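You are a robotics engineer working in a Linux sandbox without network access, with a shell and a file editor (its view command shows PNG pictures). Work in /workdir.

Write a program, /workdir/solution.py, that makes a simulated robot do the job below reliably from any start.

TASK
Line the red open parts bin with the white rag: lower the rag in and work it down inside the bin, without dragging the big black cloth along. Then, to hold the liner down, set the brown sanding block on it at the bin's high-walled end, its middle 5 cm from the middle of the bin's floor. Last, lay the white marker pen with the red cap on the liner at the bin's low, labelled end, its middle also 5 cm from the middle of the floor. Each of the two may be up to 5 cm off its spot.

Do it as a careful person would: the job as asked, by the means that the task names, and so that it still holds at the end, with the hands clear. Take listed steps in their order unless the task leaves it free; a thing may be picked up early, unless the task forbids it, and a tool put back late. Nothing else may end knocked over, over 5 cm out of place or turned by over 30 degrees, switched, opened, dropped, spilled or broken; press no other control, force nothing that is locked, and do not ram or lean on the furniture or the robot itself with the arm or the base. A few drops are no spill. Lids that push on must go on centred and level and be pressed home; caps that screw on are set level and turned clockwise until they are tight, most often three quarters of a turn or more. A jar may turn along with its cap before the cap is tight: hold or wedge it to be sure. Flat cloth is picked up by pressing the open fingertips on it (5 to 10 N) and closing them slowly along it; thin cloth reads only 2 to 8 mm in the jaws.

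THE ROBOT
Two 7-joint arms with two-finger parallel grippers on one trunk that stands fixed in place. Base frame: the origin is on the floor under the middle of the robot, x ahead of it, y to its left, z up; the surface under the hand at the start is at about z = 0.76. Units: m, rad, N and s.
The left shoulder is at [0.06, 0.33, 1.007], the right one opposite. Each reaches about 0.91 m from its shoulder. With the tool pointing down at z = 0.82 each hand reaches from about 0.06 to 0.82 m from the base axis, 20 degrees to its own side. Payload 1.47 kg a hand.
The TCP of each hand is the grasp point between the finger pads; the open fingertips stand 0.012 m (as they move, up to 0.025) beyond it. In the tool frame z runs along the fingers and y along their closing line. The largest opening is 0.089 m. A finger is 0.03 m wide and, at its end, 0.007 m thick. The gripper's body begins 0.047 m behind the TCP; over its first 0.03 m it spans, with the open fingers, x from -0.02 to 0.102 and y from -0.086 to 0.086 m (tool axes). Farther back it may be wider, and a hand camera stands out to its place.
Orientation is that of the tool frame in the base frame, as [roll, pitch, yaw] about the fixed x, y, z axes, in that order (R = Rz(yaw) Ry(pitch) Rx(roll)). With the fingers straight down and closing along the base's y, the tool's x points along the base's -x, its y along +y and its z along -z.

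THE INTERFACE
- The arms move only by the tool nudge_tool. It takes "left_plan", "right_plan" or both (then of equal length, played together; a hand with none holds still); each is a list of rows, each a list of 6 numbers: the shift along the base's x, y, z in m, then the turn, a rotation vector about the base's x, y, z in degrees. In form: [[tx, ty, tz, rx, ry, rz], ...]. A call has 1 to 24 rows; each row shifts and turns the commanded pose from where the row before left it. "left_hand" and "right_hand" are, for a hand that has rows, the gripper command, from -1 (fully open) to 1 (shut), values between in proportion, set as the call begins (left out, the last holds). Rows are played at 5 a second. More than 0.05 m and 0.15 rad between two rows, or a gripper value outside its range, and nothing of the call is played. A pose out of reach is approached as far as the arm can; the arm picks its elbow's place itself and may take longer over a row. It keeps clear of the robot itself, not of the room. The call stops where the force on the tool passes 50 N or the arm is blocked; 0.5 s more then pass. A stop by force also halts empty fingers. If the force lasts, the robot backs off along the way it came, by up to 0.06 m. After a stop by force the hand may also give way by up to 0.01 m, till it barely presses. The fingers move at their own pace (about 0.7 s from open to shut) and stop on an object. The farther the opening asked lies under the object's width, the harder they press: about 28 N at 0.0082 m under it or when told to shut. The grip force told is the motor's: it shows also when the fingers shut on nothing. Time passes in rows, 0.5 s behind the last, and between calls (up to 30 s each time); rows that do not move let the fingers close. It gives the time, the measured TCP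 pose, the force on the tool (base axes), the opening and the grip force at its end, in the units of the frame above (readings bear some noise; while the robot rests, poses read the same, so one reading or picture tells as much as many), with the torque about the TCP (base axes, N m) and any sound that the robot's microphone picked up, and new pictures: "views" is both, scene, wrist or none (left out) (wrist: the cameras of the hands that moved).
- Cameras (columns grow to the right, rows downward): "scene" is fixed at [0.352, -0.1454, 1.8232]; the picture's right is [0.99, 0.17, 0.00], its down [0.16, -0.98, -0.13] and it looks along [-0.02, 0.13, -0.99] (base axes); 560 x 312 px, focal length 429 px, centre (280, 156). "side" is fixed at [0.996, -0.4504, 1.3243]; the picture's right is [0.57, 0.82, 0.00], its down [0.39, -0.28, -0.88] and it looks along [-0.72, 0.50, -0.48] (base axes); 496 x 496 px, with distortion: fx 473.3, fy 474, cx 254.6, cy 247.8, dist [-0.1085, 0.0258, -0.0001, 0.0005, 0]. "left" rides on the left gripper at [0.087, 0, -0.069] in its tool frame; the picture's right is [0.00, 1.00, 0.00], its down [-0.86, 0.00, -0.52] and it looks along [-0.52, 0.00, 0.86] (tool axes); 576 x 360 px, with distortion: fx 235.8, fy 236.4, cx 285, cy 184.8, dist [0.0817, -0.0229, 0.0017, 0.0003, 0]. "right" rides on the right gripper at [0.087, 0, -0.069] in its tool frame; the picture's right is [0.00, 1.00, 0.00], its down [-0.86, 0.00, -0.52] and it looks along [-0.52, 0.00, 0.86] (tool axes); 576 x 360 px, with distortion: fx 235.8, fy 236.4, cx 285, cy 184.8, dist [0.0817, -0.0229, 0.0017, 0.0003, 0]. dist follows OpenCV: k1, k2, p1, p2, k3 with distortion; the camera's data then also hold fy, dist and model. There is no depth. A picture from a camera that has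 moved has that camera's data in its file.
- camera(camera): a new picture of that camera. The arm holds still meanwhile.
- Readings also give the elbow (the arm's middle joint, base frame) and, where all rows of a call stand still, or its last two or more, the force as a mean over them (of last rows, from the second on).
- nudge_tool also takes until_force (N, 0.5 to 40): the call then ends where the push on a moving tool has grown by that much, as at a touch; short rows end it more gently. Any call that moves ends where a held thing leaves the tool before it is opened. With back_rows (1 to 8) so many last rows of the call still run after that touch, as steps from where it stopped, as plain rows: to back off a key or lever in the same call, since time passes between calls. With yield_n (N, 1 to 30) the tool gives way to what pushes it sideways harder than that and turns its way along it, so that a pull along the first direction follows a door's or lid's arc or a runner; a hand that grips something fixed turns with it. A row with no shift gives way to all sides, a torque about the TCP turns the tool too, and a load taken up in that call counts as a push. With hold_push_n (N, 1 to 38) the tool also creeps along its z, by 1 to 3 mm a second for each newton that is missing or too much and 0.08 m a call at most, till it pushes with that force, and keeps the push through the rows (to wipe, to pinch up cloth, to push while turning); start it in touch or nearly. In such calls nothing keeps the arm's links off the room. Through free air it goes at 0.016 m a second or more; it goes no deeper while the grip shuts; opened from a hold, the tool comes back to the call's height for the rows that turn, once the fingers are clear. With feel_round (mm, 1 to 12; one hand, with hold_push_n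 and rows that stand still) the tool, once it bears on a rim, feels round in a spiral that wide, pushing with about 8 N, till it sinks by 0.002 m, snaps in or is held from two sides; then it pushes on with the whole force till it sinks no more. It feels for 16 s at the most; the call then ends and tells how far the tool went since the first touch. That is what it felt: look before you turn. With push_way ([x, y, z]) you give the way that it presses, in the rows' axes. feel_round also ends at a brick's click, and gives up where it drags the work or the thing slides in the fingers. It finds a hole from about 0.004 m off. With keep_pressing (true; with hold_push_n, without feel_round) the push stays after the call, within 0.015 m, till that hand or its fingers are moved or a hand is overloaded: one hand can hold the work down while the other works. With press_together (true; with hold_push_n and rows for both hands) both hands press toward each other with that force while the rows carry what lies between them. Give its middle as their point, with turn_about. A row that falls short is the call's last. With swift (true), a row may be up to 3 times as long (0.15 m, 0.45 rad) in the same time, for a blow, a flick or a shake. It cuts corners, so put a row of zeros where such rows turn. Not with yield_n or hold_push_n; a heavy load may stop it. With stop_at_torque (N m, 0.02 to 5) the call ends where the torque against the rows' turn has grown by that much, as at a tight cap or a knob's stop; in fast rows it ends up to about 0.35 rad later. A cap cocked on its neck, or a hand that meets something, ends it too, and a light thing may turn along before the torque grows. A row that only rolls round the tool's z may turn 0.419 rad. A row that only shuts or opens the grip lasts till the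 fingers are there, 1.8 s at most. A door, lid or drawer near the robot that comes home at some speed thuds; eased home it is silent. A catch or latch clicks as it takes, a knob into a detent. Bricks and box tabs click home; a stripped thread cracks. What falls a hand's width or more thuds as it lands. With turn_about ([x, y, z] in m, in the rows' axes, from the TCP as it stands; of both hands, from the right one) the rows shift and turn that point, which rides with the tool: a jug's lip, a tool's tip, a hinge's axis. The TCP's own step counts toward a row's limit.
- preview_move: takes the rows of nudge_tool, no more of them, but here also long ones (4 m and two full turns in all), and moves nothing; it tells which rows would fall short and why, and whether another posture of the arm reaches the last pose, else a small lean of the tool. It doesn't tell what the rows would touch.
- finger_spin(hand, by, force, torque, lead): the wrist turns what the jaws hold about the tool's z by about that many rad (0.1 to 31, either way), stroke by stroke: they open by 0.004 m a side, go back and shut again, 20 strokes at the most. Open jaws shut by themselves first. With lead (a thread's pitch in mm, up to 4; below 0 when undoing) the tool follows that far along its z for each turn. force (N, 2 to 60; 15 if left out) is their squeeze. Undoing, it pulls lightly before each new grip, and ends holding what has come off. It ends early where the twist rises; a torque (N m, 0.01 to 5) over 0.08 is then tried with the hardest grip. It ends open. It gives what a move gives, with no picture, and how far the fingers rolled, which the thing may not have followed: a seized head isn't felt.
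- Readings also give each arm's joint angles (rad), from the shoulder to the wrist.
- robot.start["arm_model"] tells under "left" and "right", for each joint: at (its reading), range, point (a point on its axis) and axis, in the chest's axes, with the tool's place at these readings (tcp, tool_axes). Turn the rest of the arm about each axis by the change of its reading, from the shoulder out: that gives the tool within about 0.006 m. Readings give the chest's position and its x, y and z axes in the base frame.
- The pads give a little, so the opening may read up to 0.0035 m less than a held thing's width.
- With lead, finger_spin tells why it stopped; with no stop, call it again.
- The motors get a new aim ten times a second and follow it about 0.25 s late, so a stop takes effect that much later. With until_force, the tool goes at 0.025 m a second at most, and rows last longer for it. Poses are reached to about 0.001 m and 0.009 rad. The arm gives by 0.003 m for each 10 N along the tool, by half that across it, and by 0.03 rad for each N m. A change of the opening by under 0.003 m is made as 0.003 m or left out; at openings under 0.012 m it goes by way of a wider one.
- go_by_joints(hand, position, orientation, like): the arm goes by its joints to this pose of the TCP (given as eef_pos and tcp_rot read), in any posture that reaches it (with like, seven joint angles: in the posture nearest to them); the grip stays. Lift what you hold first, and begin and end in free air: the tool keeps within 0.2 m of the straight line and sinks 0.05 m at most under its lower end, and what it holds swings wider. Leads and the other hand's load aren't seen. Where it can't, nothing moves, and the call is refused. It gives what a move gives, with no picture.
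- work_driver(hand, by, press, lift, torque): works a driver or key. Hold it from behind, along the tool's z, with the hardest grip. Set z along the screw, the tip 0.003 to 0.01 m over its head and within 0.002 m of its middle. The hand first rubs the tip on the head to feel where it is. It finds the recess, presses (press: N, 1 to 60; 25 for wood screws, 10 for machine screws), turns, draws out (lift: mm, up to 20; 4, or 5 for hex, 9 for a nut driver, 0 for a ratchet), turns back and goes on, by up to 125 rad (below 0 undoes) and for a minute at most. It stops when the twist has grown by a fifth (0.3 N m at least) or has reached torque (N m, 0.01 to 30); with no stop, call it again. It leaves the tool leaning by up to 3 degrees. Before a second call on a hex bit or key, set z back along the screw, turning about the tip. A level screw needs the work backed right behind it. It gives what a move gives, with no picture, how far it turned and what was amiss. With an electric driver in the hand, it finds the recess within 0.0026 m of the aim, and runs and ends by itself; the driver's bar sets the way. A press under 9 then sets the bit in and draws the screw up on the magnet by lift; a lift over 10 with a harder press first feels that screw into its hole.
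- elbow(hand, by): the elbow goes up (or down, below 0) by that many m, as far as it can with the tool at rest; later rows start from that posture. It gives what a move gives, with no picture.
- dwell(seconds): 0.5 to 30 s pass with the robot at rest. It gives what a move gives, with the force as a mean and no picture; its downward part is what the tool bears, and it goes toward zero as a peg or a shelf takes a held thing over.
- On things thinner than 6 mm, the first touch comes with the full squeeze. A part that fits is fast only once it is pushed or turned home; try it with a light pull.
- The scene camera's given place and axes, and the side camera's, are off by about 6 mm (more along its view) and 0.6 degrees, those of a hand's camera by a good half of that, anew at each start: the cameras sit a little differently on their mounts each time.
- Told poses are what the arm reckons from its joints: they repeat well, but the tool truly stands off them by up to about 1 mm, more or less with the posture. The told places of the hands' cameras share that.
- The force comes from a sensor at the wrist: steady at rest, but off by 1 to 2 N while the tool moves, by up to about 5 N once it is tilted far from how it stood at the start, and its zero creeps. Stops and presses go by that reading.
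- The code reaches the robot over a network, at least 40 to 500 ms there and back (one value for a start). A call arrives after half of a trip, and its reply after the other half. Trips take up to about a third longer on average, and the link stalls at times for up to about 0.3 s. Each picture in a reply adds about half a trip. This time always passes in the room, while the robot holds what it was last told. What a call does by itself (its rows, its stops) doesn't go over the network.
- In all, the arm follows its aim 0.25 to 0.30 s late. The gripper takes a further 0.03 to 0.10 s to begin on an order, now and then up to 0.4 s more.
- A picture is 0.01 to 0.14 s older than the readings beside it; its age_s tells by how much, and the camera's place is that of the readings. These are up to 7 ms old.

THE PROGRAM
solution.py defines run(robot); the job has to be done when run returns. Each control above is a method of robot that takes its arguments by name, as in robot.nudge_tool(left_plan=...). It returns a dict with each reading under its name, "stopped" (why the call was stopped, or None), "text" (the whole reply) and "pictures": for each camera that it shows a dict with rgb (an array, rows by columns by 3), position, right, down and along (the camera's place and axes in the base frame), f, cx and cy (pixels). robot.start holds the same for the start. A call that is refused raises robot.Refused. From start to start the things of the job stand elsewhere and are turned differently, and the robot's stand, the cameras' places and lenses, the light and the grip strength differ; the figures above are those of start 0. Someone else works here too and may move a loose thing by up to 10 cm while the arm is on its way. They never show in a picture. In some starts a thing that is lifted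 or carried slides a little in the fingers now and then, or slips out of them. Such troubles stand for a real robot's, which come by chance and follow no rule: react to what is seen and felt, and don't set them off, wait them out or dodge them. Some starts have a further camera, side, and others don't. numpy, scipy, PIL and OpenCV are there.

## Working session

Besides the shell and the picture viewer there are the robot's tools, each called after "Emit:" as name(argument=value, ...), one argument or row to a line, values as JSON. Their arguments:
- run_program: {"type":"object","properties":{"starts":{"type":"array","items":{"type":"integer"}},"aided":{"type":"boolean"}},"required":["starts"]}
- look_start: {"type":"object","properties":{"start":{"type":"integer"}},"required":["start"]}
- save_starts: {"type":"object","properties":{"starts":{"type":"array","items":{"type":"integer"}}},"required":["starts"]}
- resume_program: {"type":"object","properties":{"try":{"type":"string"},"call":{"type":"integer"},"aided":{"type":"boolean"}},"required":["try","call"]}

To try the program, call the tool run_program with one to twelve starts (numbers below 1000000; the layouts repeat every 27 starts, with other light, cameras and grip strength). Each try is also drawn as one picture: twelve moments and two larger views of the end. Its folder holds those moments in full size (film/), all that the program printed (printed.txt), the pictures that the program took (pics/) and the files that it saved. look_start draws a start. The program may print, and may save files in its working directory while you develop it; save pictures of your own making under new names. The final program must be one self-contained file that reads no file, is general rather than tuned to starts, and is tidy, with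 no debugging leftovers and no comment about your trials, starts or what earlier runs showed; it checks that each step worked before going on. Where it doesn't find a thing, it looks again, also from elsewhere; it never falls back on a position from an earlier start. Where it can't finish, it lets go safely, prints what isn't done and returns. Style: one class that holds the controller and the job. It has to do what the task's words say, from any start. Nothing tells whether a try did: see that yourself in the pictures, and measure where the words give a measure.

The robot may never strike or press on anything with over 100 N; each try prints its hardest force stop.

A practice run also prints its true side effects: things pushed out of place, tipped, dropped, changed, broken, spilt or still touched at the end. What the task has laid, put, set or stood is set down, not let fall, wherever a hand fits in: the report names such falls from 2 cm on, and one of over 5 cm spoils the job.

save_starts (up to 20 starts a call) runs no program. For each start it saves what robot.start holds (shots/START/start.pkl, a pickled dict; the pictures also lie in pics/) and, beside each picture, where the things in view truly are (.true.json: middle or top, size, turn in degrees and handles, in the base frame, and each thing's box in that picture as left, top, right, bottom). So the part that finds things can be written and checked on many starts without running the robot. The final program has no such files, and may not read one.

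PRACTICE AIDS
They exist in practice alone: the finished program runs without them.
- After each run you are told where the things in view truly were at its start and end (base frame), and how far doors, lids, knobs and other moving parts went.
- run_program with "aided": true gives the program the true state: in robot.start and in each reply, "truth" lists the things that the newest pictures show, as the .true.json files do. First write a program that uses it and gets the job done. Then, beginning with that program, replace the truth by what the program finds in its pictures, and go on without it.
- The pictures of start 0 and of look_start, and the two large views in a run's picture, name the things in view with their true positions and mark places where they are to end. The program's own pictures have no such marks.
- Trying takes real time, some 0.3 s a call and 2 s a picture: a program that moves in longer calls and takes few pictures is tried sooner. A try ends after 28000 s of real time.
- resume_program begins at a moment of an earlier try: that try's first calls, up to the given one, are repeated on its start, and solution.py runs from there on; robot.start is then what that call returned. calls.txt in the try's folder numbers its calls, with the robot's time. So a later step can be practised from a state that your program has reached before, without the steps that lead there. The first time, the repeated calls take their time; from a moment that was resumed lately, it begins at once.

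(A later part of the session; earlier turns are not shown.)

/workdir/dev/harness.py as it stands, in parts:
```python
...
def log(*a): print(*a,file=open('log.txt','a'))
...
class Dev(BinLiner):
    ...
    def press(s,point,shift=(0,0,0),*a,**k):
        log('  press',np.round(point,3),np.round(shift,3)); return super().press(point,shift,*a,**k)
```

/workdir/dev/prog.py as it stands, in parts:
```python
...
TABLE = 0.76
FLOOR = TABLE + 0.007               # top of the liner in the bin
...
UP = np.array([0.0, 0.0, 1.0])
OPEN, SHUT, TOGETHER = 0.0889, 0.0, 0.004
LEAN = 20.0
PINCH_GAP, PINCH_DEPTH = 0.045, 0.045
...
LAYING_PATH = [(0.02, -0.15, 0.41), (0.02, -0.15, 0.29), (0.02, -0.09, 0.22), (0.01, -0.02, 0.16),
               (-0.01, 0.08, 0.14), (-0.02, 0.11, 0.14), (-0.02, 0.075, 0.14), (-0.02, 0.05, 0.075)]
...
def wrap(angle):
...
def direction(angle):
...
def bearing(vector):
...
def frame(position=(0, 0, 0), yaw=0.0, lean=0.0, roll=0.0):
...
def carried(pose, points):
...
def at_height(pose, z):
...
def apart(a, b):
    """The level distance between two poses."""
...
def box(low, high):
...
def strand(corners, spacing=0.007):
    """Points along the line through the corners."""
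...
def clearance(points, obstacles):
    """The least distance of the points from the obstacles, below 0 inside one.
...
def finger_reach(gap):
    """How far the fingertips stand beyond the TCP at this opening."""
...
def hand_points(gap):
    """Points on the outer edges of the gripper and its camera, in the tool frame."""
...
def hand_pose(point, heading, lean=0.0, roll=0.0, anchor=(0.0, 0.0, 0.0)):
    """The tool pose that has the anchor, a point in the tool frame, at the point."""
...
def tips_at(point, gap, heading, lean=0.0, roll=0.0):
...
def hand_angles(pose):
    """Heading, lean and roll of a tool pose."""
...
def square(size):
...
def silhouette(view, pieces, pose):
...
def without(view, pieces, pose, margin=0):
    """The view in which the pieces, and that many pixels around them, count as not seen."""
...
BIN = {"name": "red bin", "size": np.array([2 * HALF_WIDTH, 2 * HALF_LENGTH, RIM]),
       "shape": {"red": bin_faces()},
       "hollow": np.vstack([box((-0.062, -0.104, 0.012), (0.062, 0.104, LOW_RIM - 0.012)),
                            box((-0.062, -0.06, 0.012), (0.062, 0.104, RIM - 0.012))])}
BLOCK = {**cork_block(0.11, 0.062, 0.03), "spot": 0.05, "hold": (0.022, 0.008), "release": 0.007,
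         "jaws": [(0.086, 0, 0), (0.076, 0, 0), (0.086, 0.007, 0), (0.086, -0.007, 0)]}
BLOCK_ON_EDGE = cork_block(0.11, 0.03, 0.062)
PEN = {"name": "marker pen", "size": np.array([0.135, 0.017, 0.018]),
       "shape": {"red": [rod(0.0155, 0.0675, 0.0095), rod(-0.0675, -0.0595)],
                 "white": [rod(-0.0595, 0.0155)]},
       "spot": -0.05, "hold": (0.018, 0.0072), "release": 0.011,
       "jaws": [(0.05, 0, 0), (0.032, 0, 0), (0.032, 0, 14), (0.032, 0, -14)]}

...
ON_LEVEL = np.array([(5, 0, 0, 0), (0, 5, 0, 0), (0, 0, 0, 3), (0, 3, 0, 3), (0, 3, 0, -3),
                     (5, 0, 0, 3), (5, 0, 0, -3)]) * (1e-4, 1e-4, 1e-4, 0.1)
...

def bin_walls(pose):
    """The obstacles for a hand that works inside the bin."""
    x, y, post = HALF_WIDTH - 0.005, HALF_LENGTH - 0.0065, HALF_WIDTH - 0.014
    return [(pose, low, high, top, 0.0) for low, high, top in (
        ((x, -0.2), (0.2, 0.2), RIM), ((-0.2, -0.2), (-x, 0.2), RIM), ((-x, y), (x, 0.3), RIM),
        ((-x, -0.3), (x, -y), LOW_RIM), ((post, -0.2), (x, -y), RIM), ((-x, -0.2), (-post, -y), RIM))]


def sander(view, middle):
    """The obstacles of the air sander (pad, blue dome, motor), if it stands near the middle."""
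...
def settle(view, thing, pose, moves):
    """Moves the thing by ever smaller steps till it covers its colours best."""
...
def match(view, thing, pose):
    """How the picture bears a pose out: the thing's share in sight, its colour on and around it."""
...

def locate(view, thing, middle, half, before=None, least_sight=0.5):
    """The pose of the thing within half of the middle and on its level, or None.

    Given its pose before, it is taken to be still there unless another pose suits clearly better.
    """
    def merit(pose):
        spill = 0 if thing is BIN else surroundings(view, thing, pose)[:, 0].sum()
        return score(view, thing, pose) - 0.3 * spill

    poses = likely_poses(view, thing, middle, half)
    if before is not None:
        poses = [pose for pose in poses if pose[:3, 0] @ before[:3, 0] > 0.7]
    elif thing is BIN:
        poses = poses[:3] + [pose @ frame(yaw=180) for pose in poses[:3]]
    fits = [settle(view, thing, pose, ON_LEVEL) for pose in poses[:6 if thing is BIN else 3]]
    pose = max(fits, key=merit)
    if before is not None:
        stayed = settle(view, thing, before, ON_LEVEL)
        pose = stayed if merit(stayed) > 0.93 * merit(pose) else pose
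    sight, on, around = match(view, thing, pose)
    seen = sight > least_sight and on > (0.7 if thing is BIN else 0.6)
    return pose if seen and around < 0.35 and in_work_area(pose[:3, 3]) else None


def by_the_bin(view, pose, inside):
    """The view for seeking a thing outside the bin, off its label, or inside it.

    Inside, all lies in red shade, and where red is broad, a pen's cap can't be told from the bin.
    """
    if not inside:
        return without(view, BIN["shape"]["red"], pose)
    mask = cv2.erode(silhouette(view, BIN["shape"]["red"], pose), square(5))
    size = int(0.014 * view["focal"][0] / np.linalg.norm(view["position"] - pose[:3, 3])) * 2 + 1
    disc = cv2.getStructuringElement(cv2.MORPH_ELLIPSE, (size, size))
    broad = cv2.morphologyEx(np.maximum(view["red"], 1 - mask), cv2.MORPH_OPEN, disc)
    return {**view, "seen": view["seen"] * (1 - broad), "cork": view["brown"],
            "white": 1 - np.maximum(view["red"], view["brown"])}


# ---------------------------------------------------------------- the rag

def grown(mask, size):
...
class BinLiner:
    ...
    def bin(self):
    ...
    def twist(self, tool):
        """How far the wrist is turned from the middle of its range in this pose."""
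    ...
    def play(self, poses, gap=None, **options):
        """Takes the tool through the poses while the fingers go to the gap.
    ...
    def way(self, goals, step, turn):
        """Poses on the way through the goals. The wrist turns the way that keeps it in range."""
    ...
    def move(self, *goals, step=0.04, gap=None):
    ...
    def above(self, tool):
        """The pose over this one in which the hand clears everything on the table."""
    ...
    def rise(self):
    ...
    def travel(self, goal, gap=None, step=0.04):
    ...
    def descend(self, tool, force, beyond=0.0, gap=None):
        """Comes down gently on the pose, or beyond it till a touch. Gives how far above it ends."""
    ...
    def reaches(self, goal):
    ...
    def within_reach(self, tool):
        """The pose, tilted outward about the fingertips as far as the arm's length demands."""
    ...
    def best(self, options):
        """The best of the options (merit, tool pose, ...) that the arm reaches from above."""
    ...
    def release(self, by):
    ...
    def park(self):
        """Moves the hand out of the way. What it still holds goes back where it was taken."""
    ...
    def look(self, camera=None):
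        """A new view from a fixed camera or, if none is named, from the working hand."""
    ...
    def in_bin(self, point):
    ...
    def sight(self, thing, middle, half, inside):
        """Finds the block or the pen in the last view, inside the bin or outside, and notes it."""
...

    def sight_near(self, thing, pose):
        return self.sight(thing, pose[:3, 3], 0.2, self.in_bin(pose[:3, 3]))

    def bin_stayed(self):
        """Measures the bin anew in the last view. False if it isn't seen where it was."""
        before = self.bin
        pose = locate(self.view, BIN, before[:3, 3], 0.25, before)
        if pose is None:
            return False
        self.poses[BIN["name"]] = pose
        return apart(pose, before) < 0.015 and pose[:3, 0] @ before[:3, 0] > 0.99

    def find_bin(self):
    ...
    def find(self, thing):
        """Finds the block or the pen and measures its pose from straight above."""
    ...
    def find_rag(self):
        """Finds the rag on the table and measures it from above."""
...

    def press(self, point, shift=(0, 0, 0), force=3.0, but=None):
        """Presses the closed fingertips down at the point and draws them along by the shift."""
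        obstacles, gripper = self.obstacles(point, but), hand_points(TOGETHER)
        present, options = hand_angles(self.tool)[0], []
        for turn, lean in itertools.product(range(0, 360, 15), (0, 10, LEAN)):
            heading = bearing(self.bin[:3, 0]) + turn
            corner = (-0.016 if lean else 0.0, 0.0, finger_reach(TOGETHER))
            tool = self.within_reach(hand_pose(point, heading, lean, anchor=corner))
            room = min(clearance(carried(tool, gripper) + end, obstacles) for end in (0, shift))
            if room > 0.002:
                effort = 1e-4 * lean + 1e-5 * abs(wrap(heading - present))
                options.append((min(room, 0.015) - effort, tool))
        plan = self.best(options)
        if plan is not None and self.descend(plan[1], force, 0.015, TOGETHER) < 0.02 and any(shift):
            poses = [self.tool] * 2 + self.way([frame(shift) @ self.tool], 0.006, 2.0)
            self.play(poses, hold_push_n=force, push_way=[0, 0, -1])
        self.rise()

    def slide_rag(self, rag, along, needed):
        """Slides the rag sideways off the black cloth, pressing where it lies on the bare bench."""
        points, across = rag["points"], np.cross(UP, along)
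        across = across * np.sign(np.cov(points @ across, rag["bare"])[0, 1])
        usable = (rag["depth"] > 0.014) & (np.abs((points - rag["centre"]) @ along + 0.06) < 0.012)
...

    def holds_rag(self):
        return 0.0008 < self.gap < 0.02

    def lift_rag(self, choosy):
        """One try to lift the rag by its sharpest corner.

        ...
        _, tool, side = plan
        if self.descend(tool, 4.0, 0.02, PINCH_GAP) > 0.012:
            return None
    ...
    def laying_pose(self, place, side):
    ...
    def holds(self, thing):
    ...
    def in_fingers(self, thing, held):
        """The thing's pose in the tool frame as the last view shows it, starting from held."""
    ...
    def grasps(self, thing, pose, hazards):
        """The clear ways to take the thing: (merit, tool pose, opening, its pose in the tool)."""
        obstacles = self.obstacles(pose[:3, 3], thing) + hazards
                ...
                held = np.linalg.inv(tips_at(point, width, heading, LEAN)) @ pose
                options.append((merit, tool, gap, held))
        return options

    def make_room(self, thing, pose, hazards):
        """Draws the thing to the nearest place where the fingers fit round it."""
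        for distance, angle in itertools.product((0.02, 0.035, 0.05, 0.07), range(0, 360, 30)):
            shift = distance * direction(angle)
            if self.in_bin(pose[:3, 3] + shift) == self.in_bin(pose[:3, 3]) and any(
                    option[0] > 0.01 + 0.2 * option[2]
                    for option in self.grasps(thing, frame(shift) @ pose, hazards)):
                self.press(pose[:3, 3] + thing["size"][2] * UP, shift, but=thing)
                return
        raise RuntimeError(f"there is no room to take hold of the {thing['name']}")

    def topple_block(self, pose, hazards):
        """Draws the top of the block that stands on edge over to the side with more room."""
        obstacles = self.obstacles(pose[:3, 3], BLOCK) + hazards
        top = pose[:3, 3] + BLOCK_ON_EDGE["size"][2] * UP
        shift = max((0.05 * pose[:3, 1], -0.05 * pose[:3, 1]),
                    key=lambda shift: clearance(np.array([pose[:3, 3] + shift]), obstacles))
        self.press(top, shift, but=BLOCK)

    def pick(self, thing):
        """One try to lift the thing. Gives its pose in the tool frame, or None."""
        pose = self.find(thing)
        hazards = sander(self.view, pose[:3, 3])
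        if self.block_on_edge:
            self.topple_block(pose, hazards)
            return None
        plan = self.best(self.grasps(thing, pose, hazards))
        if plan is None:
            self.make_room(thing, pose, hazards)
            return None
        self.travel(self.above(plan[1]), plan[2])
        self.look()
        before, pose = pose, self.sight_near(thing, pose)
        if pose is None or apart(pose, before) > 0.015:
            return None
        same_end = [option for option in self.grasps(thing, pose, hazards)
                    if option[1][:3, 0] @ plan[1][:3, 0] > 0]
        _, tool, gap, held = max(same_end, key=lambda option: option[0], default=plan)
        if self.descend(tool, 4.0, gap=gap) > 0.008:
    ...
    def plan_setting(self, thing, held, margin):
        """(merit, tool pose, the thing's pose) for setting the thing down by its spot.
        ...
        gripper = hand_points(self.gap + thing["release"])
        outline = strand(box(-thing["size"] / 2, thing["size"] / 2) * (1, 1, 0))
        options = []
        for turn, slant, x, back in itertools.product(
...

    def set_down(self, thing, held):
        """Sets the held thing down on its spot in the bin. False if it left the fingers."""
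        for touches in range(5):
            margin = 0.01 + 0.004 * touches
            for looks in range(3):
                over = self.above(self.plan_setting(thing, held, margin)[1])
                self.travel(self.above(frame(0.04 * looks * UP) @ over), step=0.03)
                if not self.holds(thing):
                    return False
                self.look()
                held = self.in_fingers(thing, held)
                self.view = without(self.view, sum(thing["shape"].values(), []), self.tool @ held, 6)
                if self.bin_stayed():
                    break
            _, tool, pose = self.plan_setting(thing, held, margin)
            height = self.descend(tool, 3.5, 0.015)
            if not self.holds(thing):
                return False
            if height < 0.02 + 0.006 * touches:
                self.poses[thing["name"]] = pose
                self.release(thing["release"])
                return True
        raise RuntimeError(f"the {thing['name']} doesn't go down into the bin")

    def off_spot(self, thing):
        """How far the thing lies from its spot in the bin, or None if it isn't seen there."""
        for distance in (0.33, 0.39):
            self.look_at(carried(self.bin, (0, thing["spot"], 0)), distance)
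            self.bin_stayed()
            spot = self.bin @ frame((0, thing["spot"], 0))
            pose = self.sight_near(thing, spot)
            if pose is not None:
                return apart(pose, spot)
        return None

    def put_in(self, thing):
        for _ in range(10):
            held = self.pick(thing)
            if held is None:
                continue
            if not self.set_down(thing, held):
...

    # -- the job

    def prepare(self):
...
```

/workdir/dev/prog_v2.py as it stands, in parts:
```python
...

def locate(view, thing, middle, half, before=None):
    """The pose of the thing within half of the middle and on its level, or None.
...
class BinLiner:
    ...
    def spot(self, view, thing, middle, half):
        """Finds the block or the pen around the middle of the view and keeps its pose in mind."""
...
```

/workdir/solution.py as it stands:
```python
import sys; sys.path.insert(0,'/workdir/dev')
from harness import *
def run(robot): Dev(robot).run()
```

```bash
cd /workdir; python3 - <<'E'
p='dev/prog.py'; s=open(p).read()
def swap(a,b,new):
    global s
    i=s.index(a); j=s.index(b,i); s=s[:i]+new+s[j:]
def rep(a,b):
    global s
    assert s.count(a)==1,(a,s.count(a)); s=s.replace(a,b)
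swap('def by_the_bin','# ---------------------------------------------------------------- the rag','''def by_the_bin(view, pose, inside):
    """The view for seeking a thing outside the bin, off its label, or inside it.

    Inside, all lies in red shade, and only what is red and narrow can be the pen's cap.
    """
    if not inside:
        return without(view, BIN["shape"]["red"], pose)
    mask = silhouette(view, BIN["shape"]["red"], pose)
    size = int(0.014 * view["focal"][0] / np.linalg.norm(view["position"] - pose[:3, 3])) * 2 + 1
    disc = cv2.getStructuringElement(cv2.MORPH_ELLIPSE, (size, size))
    narrow = cv2.morphologyEx(np.maximum(view["red"], 1 - cv2.erode(mask, square(5))),
                              cv2.MORPH_TOPHAT, disc)
    return {**view, "cork": view["brown"] * mask, "red": narrow,
            "white": (1 - np.maximum(view["red"], view["brown"])) * mask}


''')
rep("def locate(view, thing, middle, half, before=None, least_sight=0.5):","def locate(view, thing, middle, half, before=None):")
rep("seen = sight > least_sight and on >","seen = sight > (0.6 if before is None else 0.45) and on >")

swap('    def sight_near','    def bin_stayed','''    def sight_near(self, thing, pose):
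        """Finds the thing near the pose. A cap that lies over the bin's red shows only in part."""
        inside = self.in_bin(pose[:3, 3])
        found = self.sight(thing, pose[:3, 3], 0.2, inside)
        if found is None and inside and thing is PEN:
            view = by_the_bin(self.view, self.bin, inside)
            pose = settle(view, PEN, at_height(pose, FLOOR), ON_LEVEL)
            if match(view, PEN, pose)[1] > 0.18:
                found = self.poses[PEN["name"]] = pose
        return found

''')
swap('    def press(self','    def slide_rag','''    def press(self, point, shift=STILL, force=3.0, on=None, turn=0.0):
        """Presses the fingertips down at the point and draws them along by the shift and the turn.

        On a thing they stand spread along it, else together and any way round.
        """
        gap, headings = TOGETHER, bearing(self.bin[:3, 0]) + np.arange(0, 360, 15)
        if on is not None:
            gap, headings = SPREAD, bearing(self.poses[on["name"]][:3, 0]) + np.array([90, -90])
        obstacles, gripper = self.obstacles(point, on), hand_points(gap)
        present, options = hand_angles(self.tool)[0], []
        for heading, lean in itertools.product(headings, (0, 10, LEAN, 30)):
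            edge = (-0.016 if lean else 0.0, 0.0, finger_reach(gap))
            tool = self.within_reach(hand_pose(point, heading, lean, anchor=edge))
            stroke = [frame(point + share * shift, share * turn) @ frame(-point) @ tool
                      for share in (0, 0.5, 1)]
            room = min(clearance(carried(pose, gripper), obstacles) for pose in stroke)
            if room > 0.002:
                effort = 1e-4 * lean + 1e-5 * abs(wrap(heading - present))
                options.append((min(room, 0.015) - effort, tool, stroke[-1] @ np.linalg.inv(tool)))
        plan = self.best(options)
        if plan is None:
            return False
        if self.descend(plan[1], force, 0.015, gap) < 0.02 and (any(shift) or turn):
            poses = [self.tool] * 2 + self.way([plan[2] @ self.tool], 0.006, 3.0)
            self.play(poses, hold_push_n=force, push_way=[0, 0, -1])
        self.rise()
        return True

''')
rep("OPEN, SHUT, TOGETHER = 0.0889, 0.0, 0.004","STILL = np.zeros(3)\nOPEN, SPREAD, TOGETHER, SHUT = 0.0889, 0.03, 0.004, 0.0")
rep("return 0.0008 < self.gap < 0.02","return 0.0008 < self.gap < 0.014")
swap('    def lift_rag','        if self.descend(tool, 4.0, 0.02, PINCH_GAP)','''    def pinches(self, rag):
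        """The clear ways to pinch the rag by a corner: (merit, tool pose, side, point).

        The sharper the corner, the better. The camera stands at the side, 90 or -90, from the rag.
        """
        options = []
        for side in (90, -90):
            strain = max(abs(self.twist(self.laying_pose(place, side))) for place in LAYING_PATH)
            for (rank, corner), roll in itertools.product(enumerate(rag["corners"]), (0, 6, -6)):
                axis = bearing(rag["centre"] - corner)
                point = corner + PINCH_DEPTH * direction(axis)
                tool = self.within_reach(tips_at(point, PINCH_GAP, axis + side, 0, roll))
                room = clearance(carried(tool, hand_points(PINCH_GAP)), self.obstacles(point))
                if room > 0.002:
                    effort = 0.1 * rank + 1e-3 * abs(roll) + 3e-4 * max(strain - 110, 0)
                    options.append((min(room, 0.008) - effort, tool, side, point))
        return options

    def lift_rag(self, choosy):
        """One try to lift the rag alone. Gives the side on which the camera stands, or None."""
        rag = self.find_rag()
        plan = self.best(self.pinches(rag))
        if plan is None:
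            raise RuntimeError("there is no room to take hold of the rag")
        _, tool, side, point = plan
        bare = rag["bare"][np.argmin(np.linalg.norm(rag["points"] - point, axis=1))]
        if bare < 0.027 and choosy:
            self.slide_rag(rag, direction(bearing(rag["centre"] - point)), min(0.056 - bare, 0.08))
            return None
''')
swap('    def make_room','        plan = self.best(self.grasps(thing, pose, hazards))','''    def make_room(self, thing, pose, hazards):
        """Draws and turns the thing toward the nearest pose in which the fingers fit round it."""
        obstacles = self.obstacles(pose[:3, 3], thing) + hazards
        moves = []
        for distance, angle, turn in itertools.product(
                (0.006, 0.012, 0.02, 0.035, 0.055), range(0, 360, 30), range(-45, 46, 15)):
            goal = pose @ frame(distance * direction(angle), turn)
            if clearance(carried(goal, footprint(thing)), obstacles) > 0:
                rooms = [option[-1] for option in self.grasps(thing, goal, hazards)]
                merit = min(max(rooms, default=0), 0.01) - 0.05 * distance - 4e-5 * abs(turn)
                moves += [(merit, distance * direction(angle), turn)] if rooms else []
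        for _, shift, turn in sorted(moves, key=lambda move: -move[0])[:12]:
            point = thing["size"][2] * UP
            if thing is PEN:
                # It rolls half as far as the fingertips go sideways, and has to stay under them.
                shift[1] = np.clip(2 * shift[1], -0.02, 0.02)
                point[1] = -shift[1] / 4
            if self.press(carried(pose, point), pose[:3, :3] @ shift, on=thing, turn=turn):
                return

    def topple_block(self, pose, hazards):
        """Draws the top of the block that stands on edge over to the side with more room."""
        obstacles = self.obstacles(pose[:3, 3], BLOCK) + hazards
        top = pose[:3, 3] + BLOCK_ON_EDGE["size"][2] * UP
        shift = max((0.04 * pose[:3, 1], -0.04 * pose[:3, 1]),
                    key=lambda shift: clearance(np.array([pose[:3, 3] + shift]), obstacles))
        self.press(top, shift, on=BLOCK)

    def pick(self, thing, pose):
        """One try to lift the thing. Gives its pose in the tool frame, or None."""
        hazards = sander(self.view, pose[:3, 3])
        if self.block_on_edge:
            self.topple_block(pose, hazards)
            return None
''')
rep('''"""The clear ways to take the thing: (merit, tool pose, opening, its pose in the tool)."""''',
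    '''"""The clear ways to take the thing: (merit, tool pose, opening, pose in the tool, room)."""''')
rep("options.append((merit, tool, gap, held))","options.append((merit, tool, gap, held, room))")
rep("_, tool, gap, held = max(same_end","_, tool, gap, held, _ = max(same_end")
rep('''        outline = strand(box(-thing["size"] / 2, thing["size"] / 2) * (1, 1, 0))
''','''        outline = footprint(thing)
''')
rep('''def bin_walls(pose):''','''def footprint(thing):
    return strand(box(-thing["size"] / 2, thing["size"] / 2) * (1, 1, 0))


def bin_walls(pose):''')
rep('''"jaws": [(0.086, 0, 0), (0.076, 0, 0), (0.086, 0.007, 0), (0.086, -0.007, 0)]}''',
    '''"jaws": [(0.086, 0, 0), (0.076, 0, 0), (0.07, 0, 0), (0.086, 0.007, 0), (0.086, -0.007, 0)]}''')
rep('''"jaws": [(0.05, 0, 0), (0.032, 0, 0), (0.032, 0, 14), (0.032, 0, -14)]}''',
    '''"jaws": [(0.05, 0, 0), (0.032, 0, 0), (0.027, 0, 0), (0.032, 0, 14), (0.032, 0, -14)]}''')
swap('    def set_down','    # -- the job','''    def set_down(self, thing, held):
        """Sets the held thing down by its spot. False if it left the fingers well above it."""
        for touches in range(5):
            margin = 0.01 + 0.004 * touches
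            for looks in range(3):
                over = self.above(self.plan_setting(thing, held, margin)[1])
                self.travel(self.above(frame(0.04 * looks * UP) @ over), step=0.03)
                if not self.holds(thing):
                    return False
                self.look()
                held = self.in_fingers(thing, held)
                self.view = without(self.view, sum(thing["shape"].values(), []), self.tool @ held, 6)
                if self.bin_stayed():
                    break
            height = self.descend(self.plan_setting(thing, held, margin)[1], 3.5, 0.015)
            if not self.holds(thing):
                return height < 0.02
            if height < 0.02 + 0.006 * touches:
                return True
        raise RuntimeError(f"the {thing['name']} doesn't go down into the bin")

    def put_in(self, thing):
        """Brings the thing to its spot. After a fall it is taken up and set down anew."""
        name, is_set = thing["name"], False
        for tries in range(15):
            pose = self.find(thing)
            off = apart(pose, self.bin @ frame((0, thing["spot"], 0)))
            if off < 0.042 and is_set:
                print(f"The {name} is set down {100 * off:.1f} cm from its spot.")
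                return
            if off < 0.042 and tries >= 12:
                print(f"The {name} fell onto its spot and could not be set down anew.")
                return
            held = self.pick(thing, pose)
            is_set = held is not None and self.set_down(thing, held)
            if held is not None:
                self.poses[name] = at_height(self.tool @ held, TABLE)
                self.release(thing["release"])
        raise RuntimeError(f"the {name} won't come onto its spot")

''')
open(p,'w').write(s)
E
python3 -c "
import sys; sys.path.insert(0,'dev'); import prog"; grep -n "self.poses\[name\]\|at_height(self.tool @ held" dev/prog.py
```

```text
1149:                self.poses[name] = at_height(self.tool @ held, TABLE)
```

```bash
cd /workdir; ls runs/021_start3 | head; cat runs/021_start3/solution.py 2>/dev/null | head -50; sed -n 56,60p runs/019_start2/calls.txt | cut -c1-150
```

```text
calls.txt
film
film.png
log.txt
pics
printed.txt
solution.py
view003.pkl
view005.pkl
view007.pkl
import sys; sys.path.insert(0,'/workdir/dev')
from harness import *
def run(robot):
    d=Dev(robot); y=d.robot.T['red parts bin']['centre'][1]
    case={-0.058:'same',-0.1:'away+back',-0.002:'lowlift',0.032:'4cm'}[round(y,3)]; print(case)
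    d.prepare()
    for th in (BLOCK,PEN):
        def pick():
            h=None
            while h is None: h=d.pick(th)
            return h
        def down(h,shift=(0,0,0)):
            T=frame(shift)@d.taken_at; d.descend(T,3.5,.01); d.poses[th['name']]=at_height(d.tool@h,TABLE); d.release(.012)
        h=pick(); d.move(at_height(d.tool,.88)); d.release(.012)
        if case=='lowlift':
            rise=d.rise; d.rise=lambda: d.move(frame(.02*UP)@d.tool,step=.01) if d.holds(th) else rise()
            h=pick(); d.rise=rise; d.creep(frame(-.01*UP)@d.taken_at,3.5); d.release(.012); continue
        h=pick()
        if case=='away+back': down(h,(0,-.1,0)); h=pick(); down(h,(0,.1,0))
        else: down(h,(0,-.04*(case=='4cm'),0))
56 97.2 s preview_move
57 98.7 s nudge_tool
58 98.8 s camera
59 100.1 s nudge_tool
60 107.2 s nudge_tool
```

```bash
cd /workdir; python3 - <<'E'
p='dev/harness.py'; s=open(p).read()
s=s.replace("log('  press',np.round(point,3),np.round(shift,3)); return super().press(point,shift,*a,**k)","log('  press',np.round(point,3),np.round(shift,3),k.get('turn','')); return super().press(point,np.array(shift,float),*a,**k)")
s+='''    def grab(s,th):
        for i in range(12):
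            h=s.pick(th,s.find(th))
            if h is not None: print('held',th['name'],'after',i+1); return h
        raise RuntimeError('TEST no hold of '+th['name'])
    def drop(s,th,h,goal):
        """test aid: lets the thing fall from the goal pose"""
        for flip in (0,180):
            T=goal@frame(yaw=flip)@np.linalg.inv(h)
            if abs(s.twist(T))<150 and s.reaches(T): break
        s.descend(T,3.5); log('  DROP',th['name'],np.round(carried(np.linalg.inv(s.bin),(s.tool@h)[:3,3]),3))
        s.poses[th['name']]=at_height(s.tool@h,TABLE); s.release(.012)
'''
open(p,'w').write(s)
E
cat > solution.py <<'E'
import sys; sys.path.insert(0,'/workdir/dev')
from harness import *
def run(robot):
    d=Dev(robot); rng=np.random.default_rng(int(1e4*d.robot.T['red parts bin']['centre'][0]))
    d.prepare()
    for th,near in ((BLOCK,(.04,.055)),(PEN,(.02,.04))):
        h=d.grab(th); p=carried(np.linalg.inv(d.bin),d.tool[:3,3]); gap=rng.uniform(*near); skew=rng.uniform(-15,15)
        if abs(p[0])/.075>abs(p[1])/.1175: G=frame((np.sign(p[0])*(.075+gap),rng.uniform(-.05,.05),.065),90+skew)
        else: G=frame((0,np.sign(p[1])*(.1175+gap),.065),skew)
        d.drop(th,h,d.bin@G)
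        try:
            if th is BLOCK: d.put_in(th)
            else: d.grab(th)
        except RuntimeError as e: print(e)
    d.park()
E
```

```text
(no output)
```

Emit:
run_program(
  starts=[3,10,12,14,17,19],
  aided=true,
)

```text
start 3: the program ran to its end; ended at 231 s after 135 calls; force stops 0; side effects: marker was dropped, not set down; marker pen was let fall 6 cm into its place; picture: runs/026_start3/film.png
truly, at the start (base frame, m): white rag middle [0.728, -0.035, 0.771], its own corners [[0.571, -0.034, 0.762], [0.65, -0.093, 0.761], [0.902, -0.116, 0.761], [0.785, 0.069, 0.761]], 90% lying open; red parts bin middle [0.394, -0.058, 0.822], turned -79.0 degrees; sanding block middle [0.432, -0.225, 0.775], turned -157.0 degrees; reject bin top [0.394, -0.058, 0.764], turned -79.0 degrees; marker pen middle [0.29, 0.161, 0.769], turned 67.0 degrees
truly, at the end (base frame, m): white rag middle [0.728, -0.035, 0.771], its own corners [[0.571, -0.034, 0.762], [0.65, -0.093, 0.761], [0.902, -0.116, 0.761], [0.785, 0.069, 0.761]], 90% lying open; red parts bin middle [0.394, -0.057, 0.823], turned -80.0 degrees; sanding block middle [0.431, -0.043, 0.779], turned -123.0 degrees; reject bin top [0.394, -0.057, 0.764], turned -80.0 degrees; marker pen middle [0.396, 0.06, 0.769], turned 1.0 degrees; sander lever middle [0.63, -0.421, 0.867], turned to -11.0 degrees (shut -11.0, open 1.0)
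truly, parts that move: sander lever turns from -11 (shut) to 1 (open) degrees: -11 at the start, -11 to -11 on the way, -11 at the end; sander pad turns from 0 (shut) to 360 (open) degrees: -0 at the start, -0 to -0 on the way, -0 at the end
held sanding block after 1
The sanding block is set down 1.1 cm from its spot.
held marker pen after 1
TEST no hold of marker pen

start 10: the program ran to its end; ended at 265 s after 145 calls; force stops 0; side effects: marker was dropped, not set down; marker pen was let fall 6 cm into its place; picture: runs/026_start10/film.png
truly, at the start (base frame, m): white rag middle [0.778, -0.085, 0.771], its own corners [[0.621, -0.084, 0.762], [0.7, -0.143, 0.761], [0.952, -0.166, 0.761], [0.835, 0.019, 0.761]], 90% lying open; red parts bin middle [0.452, -0.1, 0.822], turned 169.0 degrees; sanding block middle [0.49, -0.408, 0.775], turned -147.0 degrees; reject bin top [0.452, -0.1, 0.764], turned 169.0 degrees; marker pen middle [0.421, 0.145, 0.769], turned -147.0 degrees
truly, at the end (base frame, m): white rag middle [0.778, -0.085, 0.771], its own corners [[0.621, -0.084, 0.762], [0.7, -0.143, 0.761], [0.952, -0.166, 0.761], [0.835, 0.019, 0.761]], 90% lying open; red parts bin middle [0.453, -0.097, 0.823], turned 169.0 degrees; sanding block middle [0.452, -0.14, 0.779], turned -55.0 degrees; reject bin top [0.453, -0.097, 0.764], turned 169.0 degrees; marker pen middle [0.476, 0.043, 0.768], turned -10.0 degrees; sander lever middle [0.68, -0.471, 0.867], turned to -11.0 degrees (shut -11.0, open 1.0)
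truly, parts that move: sander lever turns from -11 (shut) to 1 (open) degrees: -11 at the start, -11 to -11 on the way, -11 at the end; sander pad turns from 0 (shut) to 360 (open) degrees: -0 at the start, -0 to -0 on the way, -0 at the end; blow gun trigger turns from 0 (shut) to 15 (open) degrees: -0 at the start, -0 to -0 on the way, -0 at the end
held sanding block after 2
The sanding block is set down 1.1 cm from its spot.
held marker pen after 1
TEST no hold of marker pen

start 12: the program ran to its end; ended at 295 s after 193 calls; force stops 0; side effects: marker pen was let fall 5 cm into its place; picture: runs/026_start12/film.png
truly, at the start (base frame, m): white rag middle [0.728, -0.035, 0.771], its own corners [[0.571, -0.034, 0.762], [0.65, -0.093, 0.761], [0.902, -0.116, 0.761], [0.785, 0.069, 0.761]], 90% lying open; red parts bin middle [0.326, -0.002, 0.822], turned -87.0 degrees; sanding block middle [0.44, -0.198, 0.775], turned 69.0 degrees; reject bin top [0.326, -0.002, 0.764], turned -87.0 degrees; marker pen middle [0.29, 0.186, 0.769], turned -28.0 degrees; sander lever middle [0.63, -0.421, 0.867], turned to -11.0 degrees (shut -11.0, open 1.0)
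truly, at the end (base frame, m): white rag middle [0.728, -0.035, 0.771], its own corners [[0.571, -0.034, 0.762], [0.65, -0.093, 0.761], [0.902, -0.116, 0.761], [0.785, 0.069, 0.761]], 90% lying open; red parts bin middle [0.326, -0.002, 0.823], turned -87.0 degrees; sanding block middle [0.373, 0.007, 0.779], turned -130.0 degrees; reject bin top [0.326, -0.002, 0.764], turned -87.0 degrees; marker pen middle [0.333, 0.146, 0.77], turned 1.0 degrees; sander lever middle [0.63, -0.421, 0.867], turned to -11.0 degrees (shut -11.0, open 1.0)
truly, parts that move: sander lever turns from -11 (shut) to 1 (open) degrees: -11 at the start, -11 to -11 on the way, -11 at the end; sander pad turns from 0 (shut) to 360 (open) degrees: -0 at the start, -0 to -0 on the way, -0 at the end
held sanding block after 3
The sanding block is set down 0.7 cm from its spot.
held marker pen after 1
TEST no hold of marker pen

start 14: the program ran to its end; ended at 304 s after 166 calls; force stops 0; side effects: marker was dropped, not set down; marker pen was let fall 7 cm into its place; picture: runs/026_start14/film.png
truly, at the start (base frame, m): white rag middle [0.778, 0.015, 0.771], its own corners [[0.621, 0.016, 0.762], [0.7, -0.043, 0.761], [0.952, -0.066, 0.761], [0.835, 0.119, 0.761]], 90% lying open; red parts bin middle [0.452, 0.032, 0.822], turned -71.0 degrees; sanding block middle [0.477, -0.159, 0.775], turned 84.0 degrees; reject bin top [0.452, 0.032, 0.764], turned -71.0 degrees; marker pen middle [0.379, 0.34, 0.769], turned -113.0 degrees
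truly, at the end (base frame, m): white rag middle [0.778, 0.015, 0.771], its own corners [[0.621, 0.016, 0.762], [0.7, -0.043, 0.761], [0.952, -0.066, 0.761], [0.835, 0.119, 0.761]], 90% lying open; red parts bin middle [0.455, 0.031, 0.823], turned -71.0 degrees; sanding block middle [0.495, 0.038, 0.779], turned -30.0 degrees; reject bin top [0.455, 0.031, 0.764], turned -71.0 degrees; marker pen middle [0.394, 0.15, 0.769], turned 30.0 degrees
truly, parts that move: sander lever turns from -11 (shut) to 1 (open) degrees: -11 at the start, -11 to -11 on the way, -11 at the end; sander pad turns from 0 (shut) to 360 (open) degrees: -0 at the start, -0 to -0 on the way, -0 at the end
held sanding block after 1
The sanding block is set down 0.9 cm from its spot.
held marker pen after 1
TEST no hold of marker pen

start 17: the program ran to its end; ended at 279 s after 148 calls; force stops 0; side effects: marker was dropped, not set down; marker pen was let fall 6 cm into its place; picture: runs/026_start17/film.png
truly, at the start (base frame, m): white rag middle [0.728, -0.035, 0.771], its own corners [[0.571, -0.034, 0.762], [0.65, -0.093, 0.761], [0.902, -0.116, 0.761], [0.785, 0.069, 0.761]], 90% lying open; red parts bin middle [0.404, -0.046, 0.822], turned -138.0 degrees; sanding block middle [0.437, -0.279, 0.775], turned -71.0 degrees; reject bin top [0.404, -0.046, 0.764], turned -138.0 degrees; marker pen middle [0.333, 0.122, 0.769], turned 2.0 degrees
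truly, at the end (base frame, m): white rag middle [0.728, -0.035, 0.771], its own corners [[0.571, -0.034, 0.762], [0.65, -0.093, 0.761], [0.902, -0.116, 0.761], [0.785, 0.069, 0.761]], 90% lying open; red parts bin middle [0.408, -0.043, 0.822], turned -139.0 degrees; sanding block middle [0.438, -0.069, 0.779], turned -1.0 degrees; reject bin top [0.408, -0.043, 0.764], turned -139.0 degrees; marker pen middle [0.321, 0.057, 0.77], turned -131.0 degrees; sander lever middle [0.63, -0.421, 0.867], turned to -11.0 degrees (shut -11.0, open 1.0); air sander middle [0.63, -0.434, 0.818], turned -90.0 degrees
truly, parts that move: sander lever turns from -11 (shut) to 1 (open) degrees: -11 at the start, -11 to -11 on the way, -11 at the end; sander pad turns from 0 (shut) to 360 (open) degrees: -0 at the start, -0 to -0 on the way, -0 at the end; blow gun trigger turns from 0 (shut) to 15 (open) degrees: -0 at the start, -0 to -0 on the way, -0 at the end
held sanding block after 1
The sanding block is set down 1.1 cm from its spot.
held marker pen after 2
TEST no hold of marker pen

start 19: the program ran to its end; ended at 226 s after 113 calls; force stops 0; side effects: marker was dropped, not set down; marker pen was let fall 6 cm into its place; picture: runs/026_start19/film.png
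truly, at the start (base frame, m): white rag middle [0.728, -0.085, 0.771], its own corners [[0.571, -0.084, 0.762], [0.65, -0.143, 0.761], [0.902, -0.166, 0.761], [0.785, 0.019, 0.761]], 90% lying open; red parts bin middle [0.363, -0.071, 0.822], turned -111.0 degrees; sanding block middle [0.658, -0.256, 0.775], turned 130.0 degrees; reject bin top [0.363, -0.071, 0.764], turned -111.0 degrees; marker pen middle [0.356, 0.193, 0.769], turned 68.0 degrees
truly, at the end (base frame, m): white rag middle [0.728, -0.085, 0.771], its own corners [[0.571, -0.084, 0.762], [0.65, -0.143, 0.761], [0.902, -0.166, 0.761], [0.785, 0.019, 0.761]], 90% lying open; red parts bin middle [0.359, -0.075, 0.823], turned -111.0 degrees; sanding block middle [0.4, -0.087, 0.779], turned -156.0 degrees; reject bin top [0.359, -0.075, 0.764], turned -111.0 degrees; marker pen middle [0.459, 0.048, 0.768], turned -19.0 degrees; sander lever middle [0.63, -0.471, 0.867], turned to -11.0 degrees (shut -11.0, open 1.0); air sander middle [0.63, -0.484, 0.818], turned -90.0 degrees
truly, parts that move: sander lever turns from -11 (shut) to 1 (open) degrees: -11 at the start, -11 to -11 on the way, -11 at the end; sander pad turns from 0 (shut) to 360 (open) degrees: -0 at the start, -0 to -0 on the way, -0 at the end
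held sanding block after 1
The sanding block is set down 0.7 cm from its spot.
held marker pen after 1
held marker pen after 1
```

```bash
cd /workdir; for s in 3 10 12 14 17 19; do echo "== $s"; grep -A200 DROP runs/026_start$s/log.txt | grep -E 'DROP|  press|truth (sand|mark|red)|best 0|STOP' | cut -c1-125 | uniq | awk '/best 0 None/{n++; next} {if(n) printf "  (%d none)\n",n; n=0; print}' | awk '/  press/{if(p++>=1) next} !/  press|none/{p=0} p<=1{print}' | head -28; done
```

```text
== 3
  DROP sanding block [ 0.124 -0.036  0.082]
  truth sanding block [0.379, -0.184, 0.857] -173.0 -> [0.387, -0.183, 0.775] -174.0 0
  (1 none)
  press [ 0.387 -0.183  0.79 ] [ 0.004 -0.035  0.   ] -15
#29 t=70.3/156 r n=20 until=3.00 [0.385, -0.172, 0.817] F [-0.3, -0.2, 0.9] gap 0.0297 J7 -1.1 STOP row 20 (right hand): forc
  truth sanding block [0.388, -0.183, 0.775] -174.0 -> [0.392, -0.218, 0.775] 171.0 0
  truth sanding block [0.392, -0.218, 0.775] 171.0 -> [0.391, -0.226, 0.775] 169.0 0
  truth sanding block [0.391, -0.226, 0.775] 169.0 -> [0.39, -0.226, 0.968] 169.0 0
  truth sanding block [0.39, -0.226, 0.967] 169.0 -> [0.435, -0.041, 0.968] -125.0 0
  truth sanding block [0.435, -0.041, 0.967] -125.0 -> [0.431, -0.041, 1.007] -125.0 0
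  truth sanding block [0.431, -0.041, 1.007] -125.0 -> [0.43, -0.041, 1.047] -124.0 0
  truth sanding block [0.43, -0.041, 1.047] -124.0 -> [0.431, -0.041, 0.967] -125.0 0
  truth sanding block [0.431, -0.041, 0.967] -125.0 -> [0.431, -0.041, 0.789] -125.0 0
#49 t=115.9/266 r n=3 until=3.50 [0.439, -0.028, 0.792] F [-0.2, 0.2, 0.4] gap 0.0624 J7 -1.0 STOP row 3 (right hand): force 
  truth sanding block [0.431, -0.041, 0.789] -125.0 -> [0.431, -0.041, 0.779] -124.0 0
  truth marker pen [0.289, 0.161, 0.769] 68.0 -> [0.289, 0.16, 0.958] 68.0 0
  truth marker pen [0.289, 0.16, 0.958] 68.0 -> [0.393, 0.064, 0.958] -1.0 1
  truth marker pen [0.393, 0.064, 0.958] -1.0 -> [0.393, 0.063, 0.834] -1.0 1
  DROP marker pen [-0.11   0.028  0.066]
  truth marker pen [0.393, 0.063, 0.834] -1.0 -> [0.396, 0.06, 0.769] 1.0 18
  (1 none)
  press [0.399 0.057 0.778] [-0.    0.02  0.  ] -15
  (1 none)
== 10
  DROP sanding block [-0.     0.17   0.074]
  truth sanding block [0.414, -0.266, 0.849] -20.0 -> [0.414, -0.252, 0.775] -18.0 0
  (1 none)
  press [ 0.415 -0.255  0.79 ] [-0.04  -0.037  0.   ] 0
#40 t=101.0/234 r n=20 until=3.00 [0.415, -0.255, 0.814] F [0.4, 0.0, 1.2] gap 0.03 J7 2.1 STOP row 20 (right hand): force by
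  truth sanding block [0.414, -0.252, 0.775] -18.0 -> [0.375, -0.289, 0.775] -18.0 0
  truth sanding block [0.372, -0.296, 0.775] -19.0 -> [0.372, -0.296, 0.968] -19.0 0
  truth sanding block [0.372, -0.296, 0.968] -19.0 -> [0.452, -0.141, 0.967] -54.0 0
  truth sanding block [0.452, -0.139, 0.968] -55.0 -> [0.452, -0.14, 0.791] -55.0 0
#58 t=146.0/339 r n=3 until=3.50 [0.459, -0.15, 0.791] F [0.3, 0.1, 0.8] gap 0.0624 J7 2.0 STOP row 3 (right hand): force by 
  truth sanding block [0.452, -0.14, 0.791] -55.0 -> [0.452, -0.14, 0.779] -55.0 0
  truth marker pen [0.42, 0.145, 0.769] -148.0 -> [0.42, 0.146, 0.955] -148.0 6
  truth marker pen [0.42, 0.146, 0.955] -148.0 -> [0.475, 0.045, 0.956] -12.0 6
  truth marker pen [0.475, 0.045, 0.956] -12.0 -> [0.477, 0.046, 0.831] -12.0 6
  DROP marker pen [ 0.    -0.142  0.064]
  truth marker pen [0.477, 0.046, 0.831] -12.0 -> [0.476, 0.043, 0.768] -10.0 36
  (1 none)
  press [0.476 0.04  0.778] [0.004 0.02  0.   ] 0
  (1 none)
== 12
  DROP sanding block [ 0.118 -0.003  0.114]
  truth sanding block [0.328, -0.118, 0.887] -168.0 -> [0.32, -0.12, 0.775] -156.0 0
  (1 none)
  press [ 0.319 -0.12   0.79 ] [-0.003 -0.035  0.   ] 0
#52 t=113.7/231 r n=20 until=3.00 [0.32, -0.118, 0.819] F [0.0, -0.3, 1.6] gap 0.0301 J7 -1.9 STOP row 20 (right hand): force
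  truth sanding block [0.322, -0.119, 0.775] -156.0 -> [0.322, -0.153, 0.775] -139.0 0
  truth sanding block [0.322, -0.153, 0.775] -140.0 -> [0.322, -0.153, 0.967] -140.0 0
  truth sanding block [0.322, -0.153, 0.966] -140.0 -> [0.371, 0.012, 0.967] -130.0 0
  truth sanding block [0.371, 0.011, 0.967] -130.0 -> [0.372, 0.011, 0.79] -130.0 0
#68 t=151.2/324 r n=3 until=3.50 [0.38, 0.022, 0.791] F [-0.6, -0.3, 0.7] gap 0.0621 J7 -0.0 STOP row 3 (right hand): force b
  truth sanding block [0.372, 0.011, 0.79] -130.0 -> [0.372, 0.011, 0.779] -130.0 0
  truth marker pen [0.291, 0.188, 0.769] -26.0 -> [0.291, 0.187, 0.959] -26.0 0
  truth marker pen [0.291, 0.187, 0.959] -26.0 -> [0.325, 0.11, 0.959] 3.0 0
#91 t=204.2/430 l n=17 until=3.50 [0.336, 0.111, 0.863] F [0.2, 0.1, -0.2] gap 0.02 J7 1.1 STOP row 17 (left hand): force by 
  truth marker pen [0.325, 0.11, 0.959] 3.0 -> [0.324, 0.11, 0.842] 3.0 0
  DROP marker pen [-0.105  0.007  0.072]
  truth marker pen [0.324, 0.11, 0.842] 3.0 -> [0.324, 0.112, 0.769] 5.0 0
  (1 none)
  press [0.326 0.109 0.778] [-0.001  0.02   0.   ] -15
#97 t=221.3/474 l n=21 until=3.00 [0.326, 0.109, 0.806] F [0.0, 1.4, 0.0] gap 0.0296 J7 -0.9 STOP row 21 (left hand): force b
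  truth marker pen [0.326, 0.112, 0.769] 5.0 -> [0.326, 0.125, 0.77] 0.0 60
  (1 none)
  press [0.329 0.119 0.778] [0.006 0.02  0.   ] 0
#103 t=238.6/524 l n=21 until=3.00 [0.329, 0.118, 0.803] F [-0.2, 1.3, 0.0] gap 0.0301 J7 -1.0 STOP row 21 (left hand): force
  truth marker pen [0.327, 0.126, 0.77] 1.0 -> [0.333, 0.146, 0.77] 1.0 36
== 14
  DROP sanding block [ 0.128 -0.029  0.072]
  truth sanding block [0.465, -0.098, 0.847] 10.0 -> [0.477, -0.099, 0.775] 2.0 0
  (1 none)
  press [ 0.477 -0.1    0.79 ] [ 0.001 -0.035  0.   ] 0
#29 t=82.5/184 r n=20 until=3.00 [0.476, -0.088, 0.817] F [0.0, 0.0, 0.7] gap 0.03 J7 -0.8 STOP row 20 (right hand): force by
  truth sanding block [0.477, -0.099, 0.775] 2.0 -> [0.478, -0.132, 0.775] 2.0 0
  truth sanding block [0.478, -0.138, 0.775] 0.0 -> [0.478, -0.139, 0.967] 0.0 0
  truth sanding block [0.478, -0.139, 0.966] 0.0 -> [0.493, 0.048, 0.967] -30.0 0
  truth sanding block [0.491, 0.042, 0.967] -31.0 -> [0.492, 0.042, 0.79] -31.0 0
#45 t=126.2/290 r n=3 until=3.50 [0.506, 0.034, 0.792] F [0.3, 0.1, 0.4] gap 0.0624 J7 1.4 STOP row 3 (right hand): force by 
  truth sanding block [0.492, 0.042, 0.79] -31.0 -> [0.492, 0.043, 0.779] -30.0 0
  truth marker pen [0.378, 0.34, 0.769] -113.0 -> [0.378, 0.34, 0.955] -113.0 8
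  truth marker pen [0.378, 0.34, 0.955] -113.0 -> [0.397, 0.127, 0.957] 26.0 8
#70 t=197.5/456 l n=17 until=3.50 [0.404, 0.132, 0.865] F [-0.6, -0.1, 0.0] gap 0.0172 J7 1.6 STOP row 17 (left hand): force 
  truth marker pen [0.397, 0.127, 0.957] 26.0 -> [0.396, 0.128, 0.841] 27.0 8
  DROP marker pen [-0.105 -0.027  0.074]
  truth marker pen [0.396, 0.128, 0.841] 27.0 -> [0.392, 0.128, 0.769] 29.0 0
  (1 none)
  press [0.393 0.125 0.778] [-0.001  0.022  0.   ] 0
#76 t=217.1/490 l n=22 until=3.00 [0.393, 0.123, 0.804] F [-0.2, 1.5, -0.6] gap 0.0304 J7 -0.4 STOP row 22 (left hand): force
  truth marker pen [0.393, 0.13, 0.769] 30.0 -> [0.394, 0.149, 0.769] 30.0 8
== 17
  DROP sanding block [ 0.117 -0.044  0.079]
  truth sanding block [0.283, -0.093, 0.854] 128.0 -> [0.29, -0.094, 0.775] 122.0 0
  (1 none)
  press [ 0.288 -0.096  0.79 ] [-0.055 -0.004  0.   ] 0
#31 t=81.8/191 r n=20 until=3.00 [0.293, -0.092, 0.819] F [0.0, 0.5, 0.7] gap 0.0296 J7 0.6 STOP row 20 (right hand): force b
  truth sanding block [0.291, -0.093, 0.775] 122.0 -> [0.242, -0.096, 0.775] 110.0 0
  truth sanding block [0.242, -0.096, 0.775] 110.0 -> [0.234, -0.098, 0.775] 110.0 0
  truth sanding block [0.234, -0.098, 0.775] 110.0 -> [0.234, -0.098, 0.967] 110.0 0
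  truth sanding block [0.234, -0.098, 0.967] 110.0 -> [0.439, -0.072, 0.966] -1.0 1
  truth sanding block [0.439, -0.072, 0.966] -1.0 -> [0.439, -0.07, 1.007] -1.0 0
  truth sanding block [0.439, -0.071, 1.007] -1.0 -> [0.439, -0.07, 1.046] -1.0 0
  truth sanding block [0.439, -0.07, 1.046] -1.0 -> [0.439, -0.07, 0.967] -1.0 0
  truth sanding block [0.439, -0.07, 0.967] -1.0 -> [0.439, -0.07, 0.79] -1.0 0
#53 t=138.3/333 r n=3 until=3.50 [0.454, -0.069, 0.792] F [0.0, 0.0, 0.8] gap 0.0621 J7 1.1 STOP row 3 (right hand): force by
  truth sanding block [0.439, -0.07, 0.79] -1.0 -> [0.438, -0.07, 0.779] -1.0 0
  truth marker pen [0.334, 0.121, 0.77] 4.0 -> [0.334, 0.121, 0.957] 2.0 6
  truth marker pen [0.335, 0.121, 0.957] 2.0 -> [0.314, 0.063, 0.957] -124.0 5
  truth marker pen [0.314, 0.063, 0.957] -124.0 -> [0.314, 0.063, 0.833] -124.0 6
  DROP marker pen [-0.001 -0.148  0.065]
  truth marker pen [0.314, 0.063, 0.833] -124.0 -> [0.321, 0.057, 0.77] -131.0 36
  (1 none)
  press [0.324 0.053 0.778] [0.003 0.034 0.   ] 0
  (1 none)
== 19
  DROP sanding block [-0.     0.166  0.111]
  truth sanding block [0.516, -0.128, 0.886] -102.0 -> [0.517, -0.127, 0.775] -100.0 0
  (1 none)
  press [ 0.518 -0.126  0.79 ] [ 0.027 -0.022  0.   ] 15
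#30 t=75.4/182 r n=20 until=3.00 [0.518, -0.126, 0.815] F [0.3, 0.1, 0.8] gap 0.0299 J7 0.9 STOP row 20 (right hand): force b
  truth sanding block [0.517, -0.127, 0.775] -100.0 -> [0.544, -0.149, 0.775] -85.0 0
  truth sanding block [0.551, -0.148, 0.775] -86.0 -> [0.552, -0.149, 0.968] -86.0 0
  truth sanding block [0.552, -0.148, 0.968] -86.0 -> [0.403, -0.084, 0.968] -157.0 0
  truth sanding block [0.403, -0.084, 0.967] -156.0 -> [0.401, -0.083, 1.009] -157.0 0
  truth sanding block [0.401, -0.083, 1.008] -157.0 -> [0.403, -0.08, 1.047] -157.0 0
  truth sanding block [0.403, -0.08, 1.047] -157.0 -> [0.401, -0.082, 0.967] -156.0 0
  truth sanding block [0.401, -0.082, 0.967] -156.0 -> [0.402, -0.082, 0.79] -156.0 0
#50 t=124.5/352 r n=3 until=3.50 [0.418, -0.076, 0.791] F [-0.4, -0.1, 0.8] gap 0.0624 J7 1.1 STOP row 3 (right hand): force 
  truth sanding block [0.402, -0.082, 0.79] -156.0 -> [0.402, -0.083, 0.779] -156.0 0
  truth marker pen [0.356, 0.193, 0.769] 68.0 -> [0.356, 0.193, 0.959] 68.0 0
  truth marker pen [0.356, 0.193, 0.959] 68.0 -> [0.443, 0.014, 0.959] -27.0 1
#74 t=184.3/510 l n=17 until=3.50 [0.45, 0.009, 0.864] F [0.5, -1.6, -1.3] gap 0.0195 J7 0.4 STOP row 17 (left hand): force b
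  truth marker pen [0.443, 0.014, 0.959] -27.0 -> [0.442, 0.012, 0.843] -27.0 0
  DROP marker pen [-0.106  0.048  0.074]
  truth marker pen [0.442, 0.012, 0.843] -27.0 -> [0.456, 0.039, 0.769] -20.0 158
  truth marker pen [0.456, 0.039, 0.769] -20.0 -> [0.458, 0.047, 0.768] -19.0 145
  truth marker pen [0.459, 0.047, 0.768] -19.0 -> [0.459, 0.048, 0.957] -19.0 145
  truth marker pen [0.459, 0.048, 0.957] -19.0 -> [0.459, 0.048, 0.78] -19.0 146
#88 t=218.1/582 l n=3 until=3.50 [0.467, 0.044, 0.79] F [0.7, -1.5, -0.9] gap 0.0177 J7 0.6 STOP row 3 (left hand): force by 
  truth marker pen [0.459, 0.048, 0.78] -19.0 -> [0.459, 0.048, 0.768] -19.0 146
```

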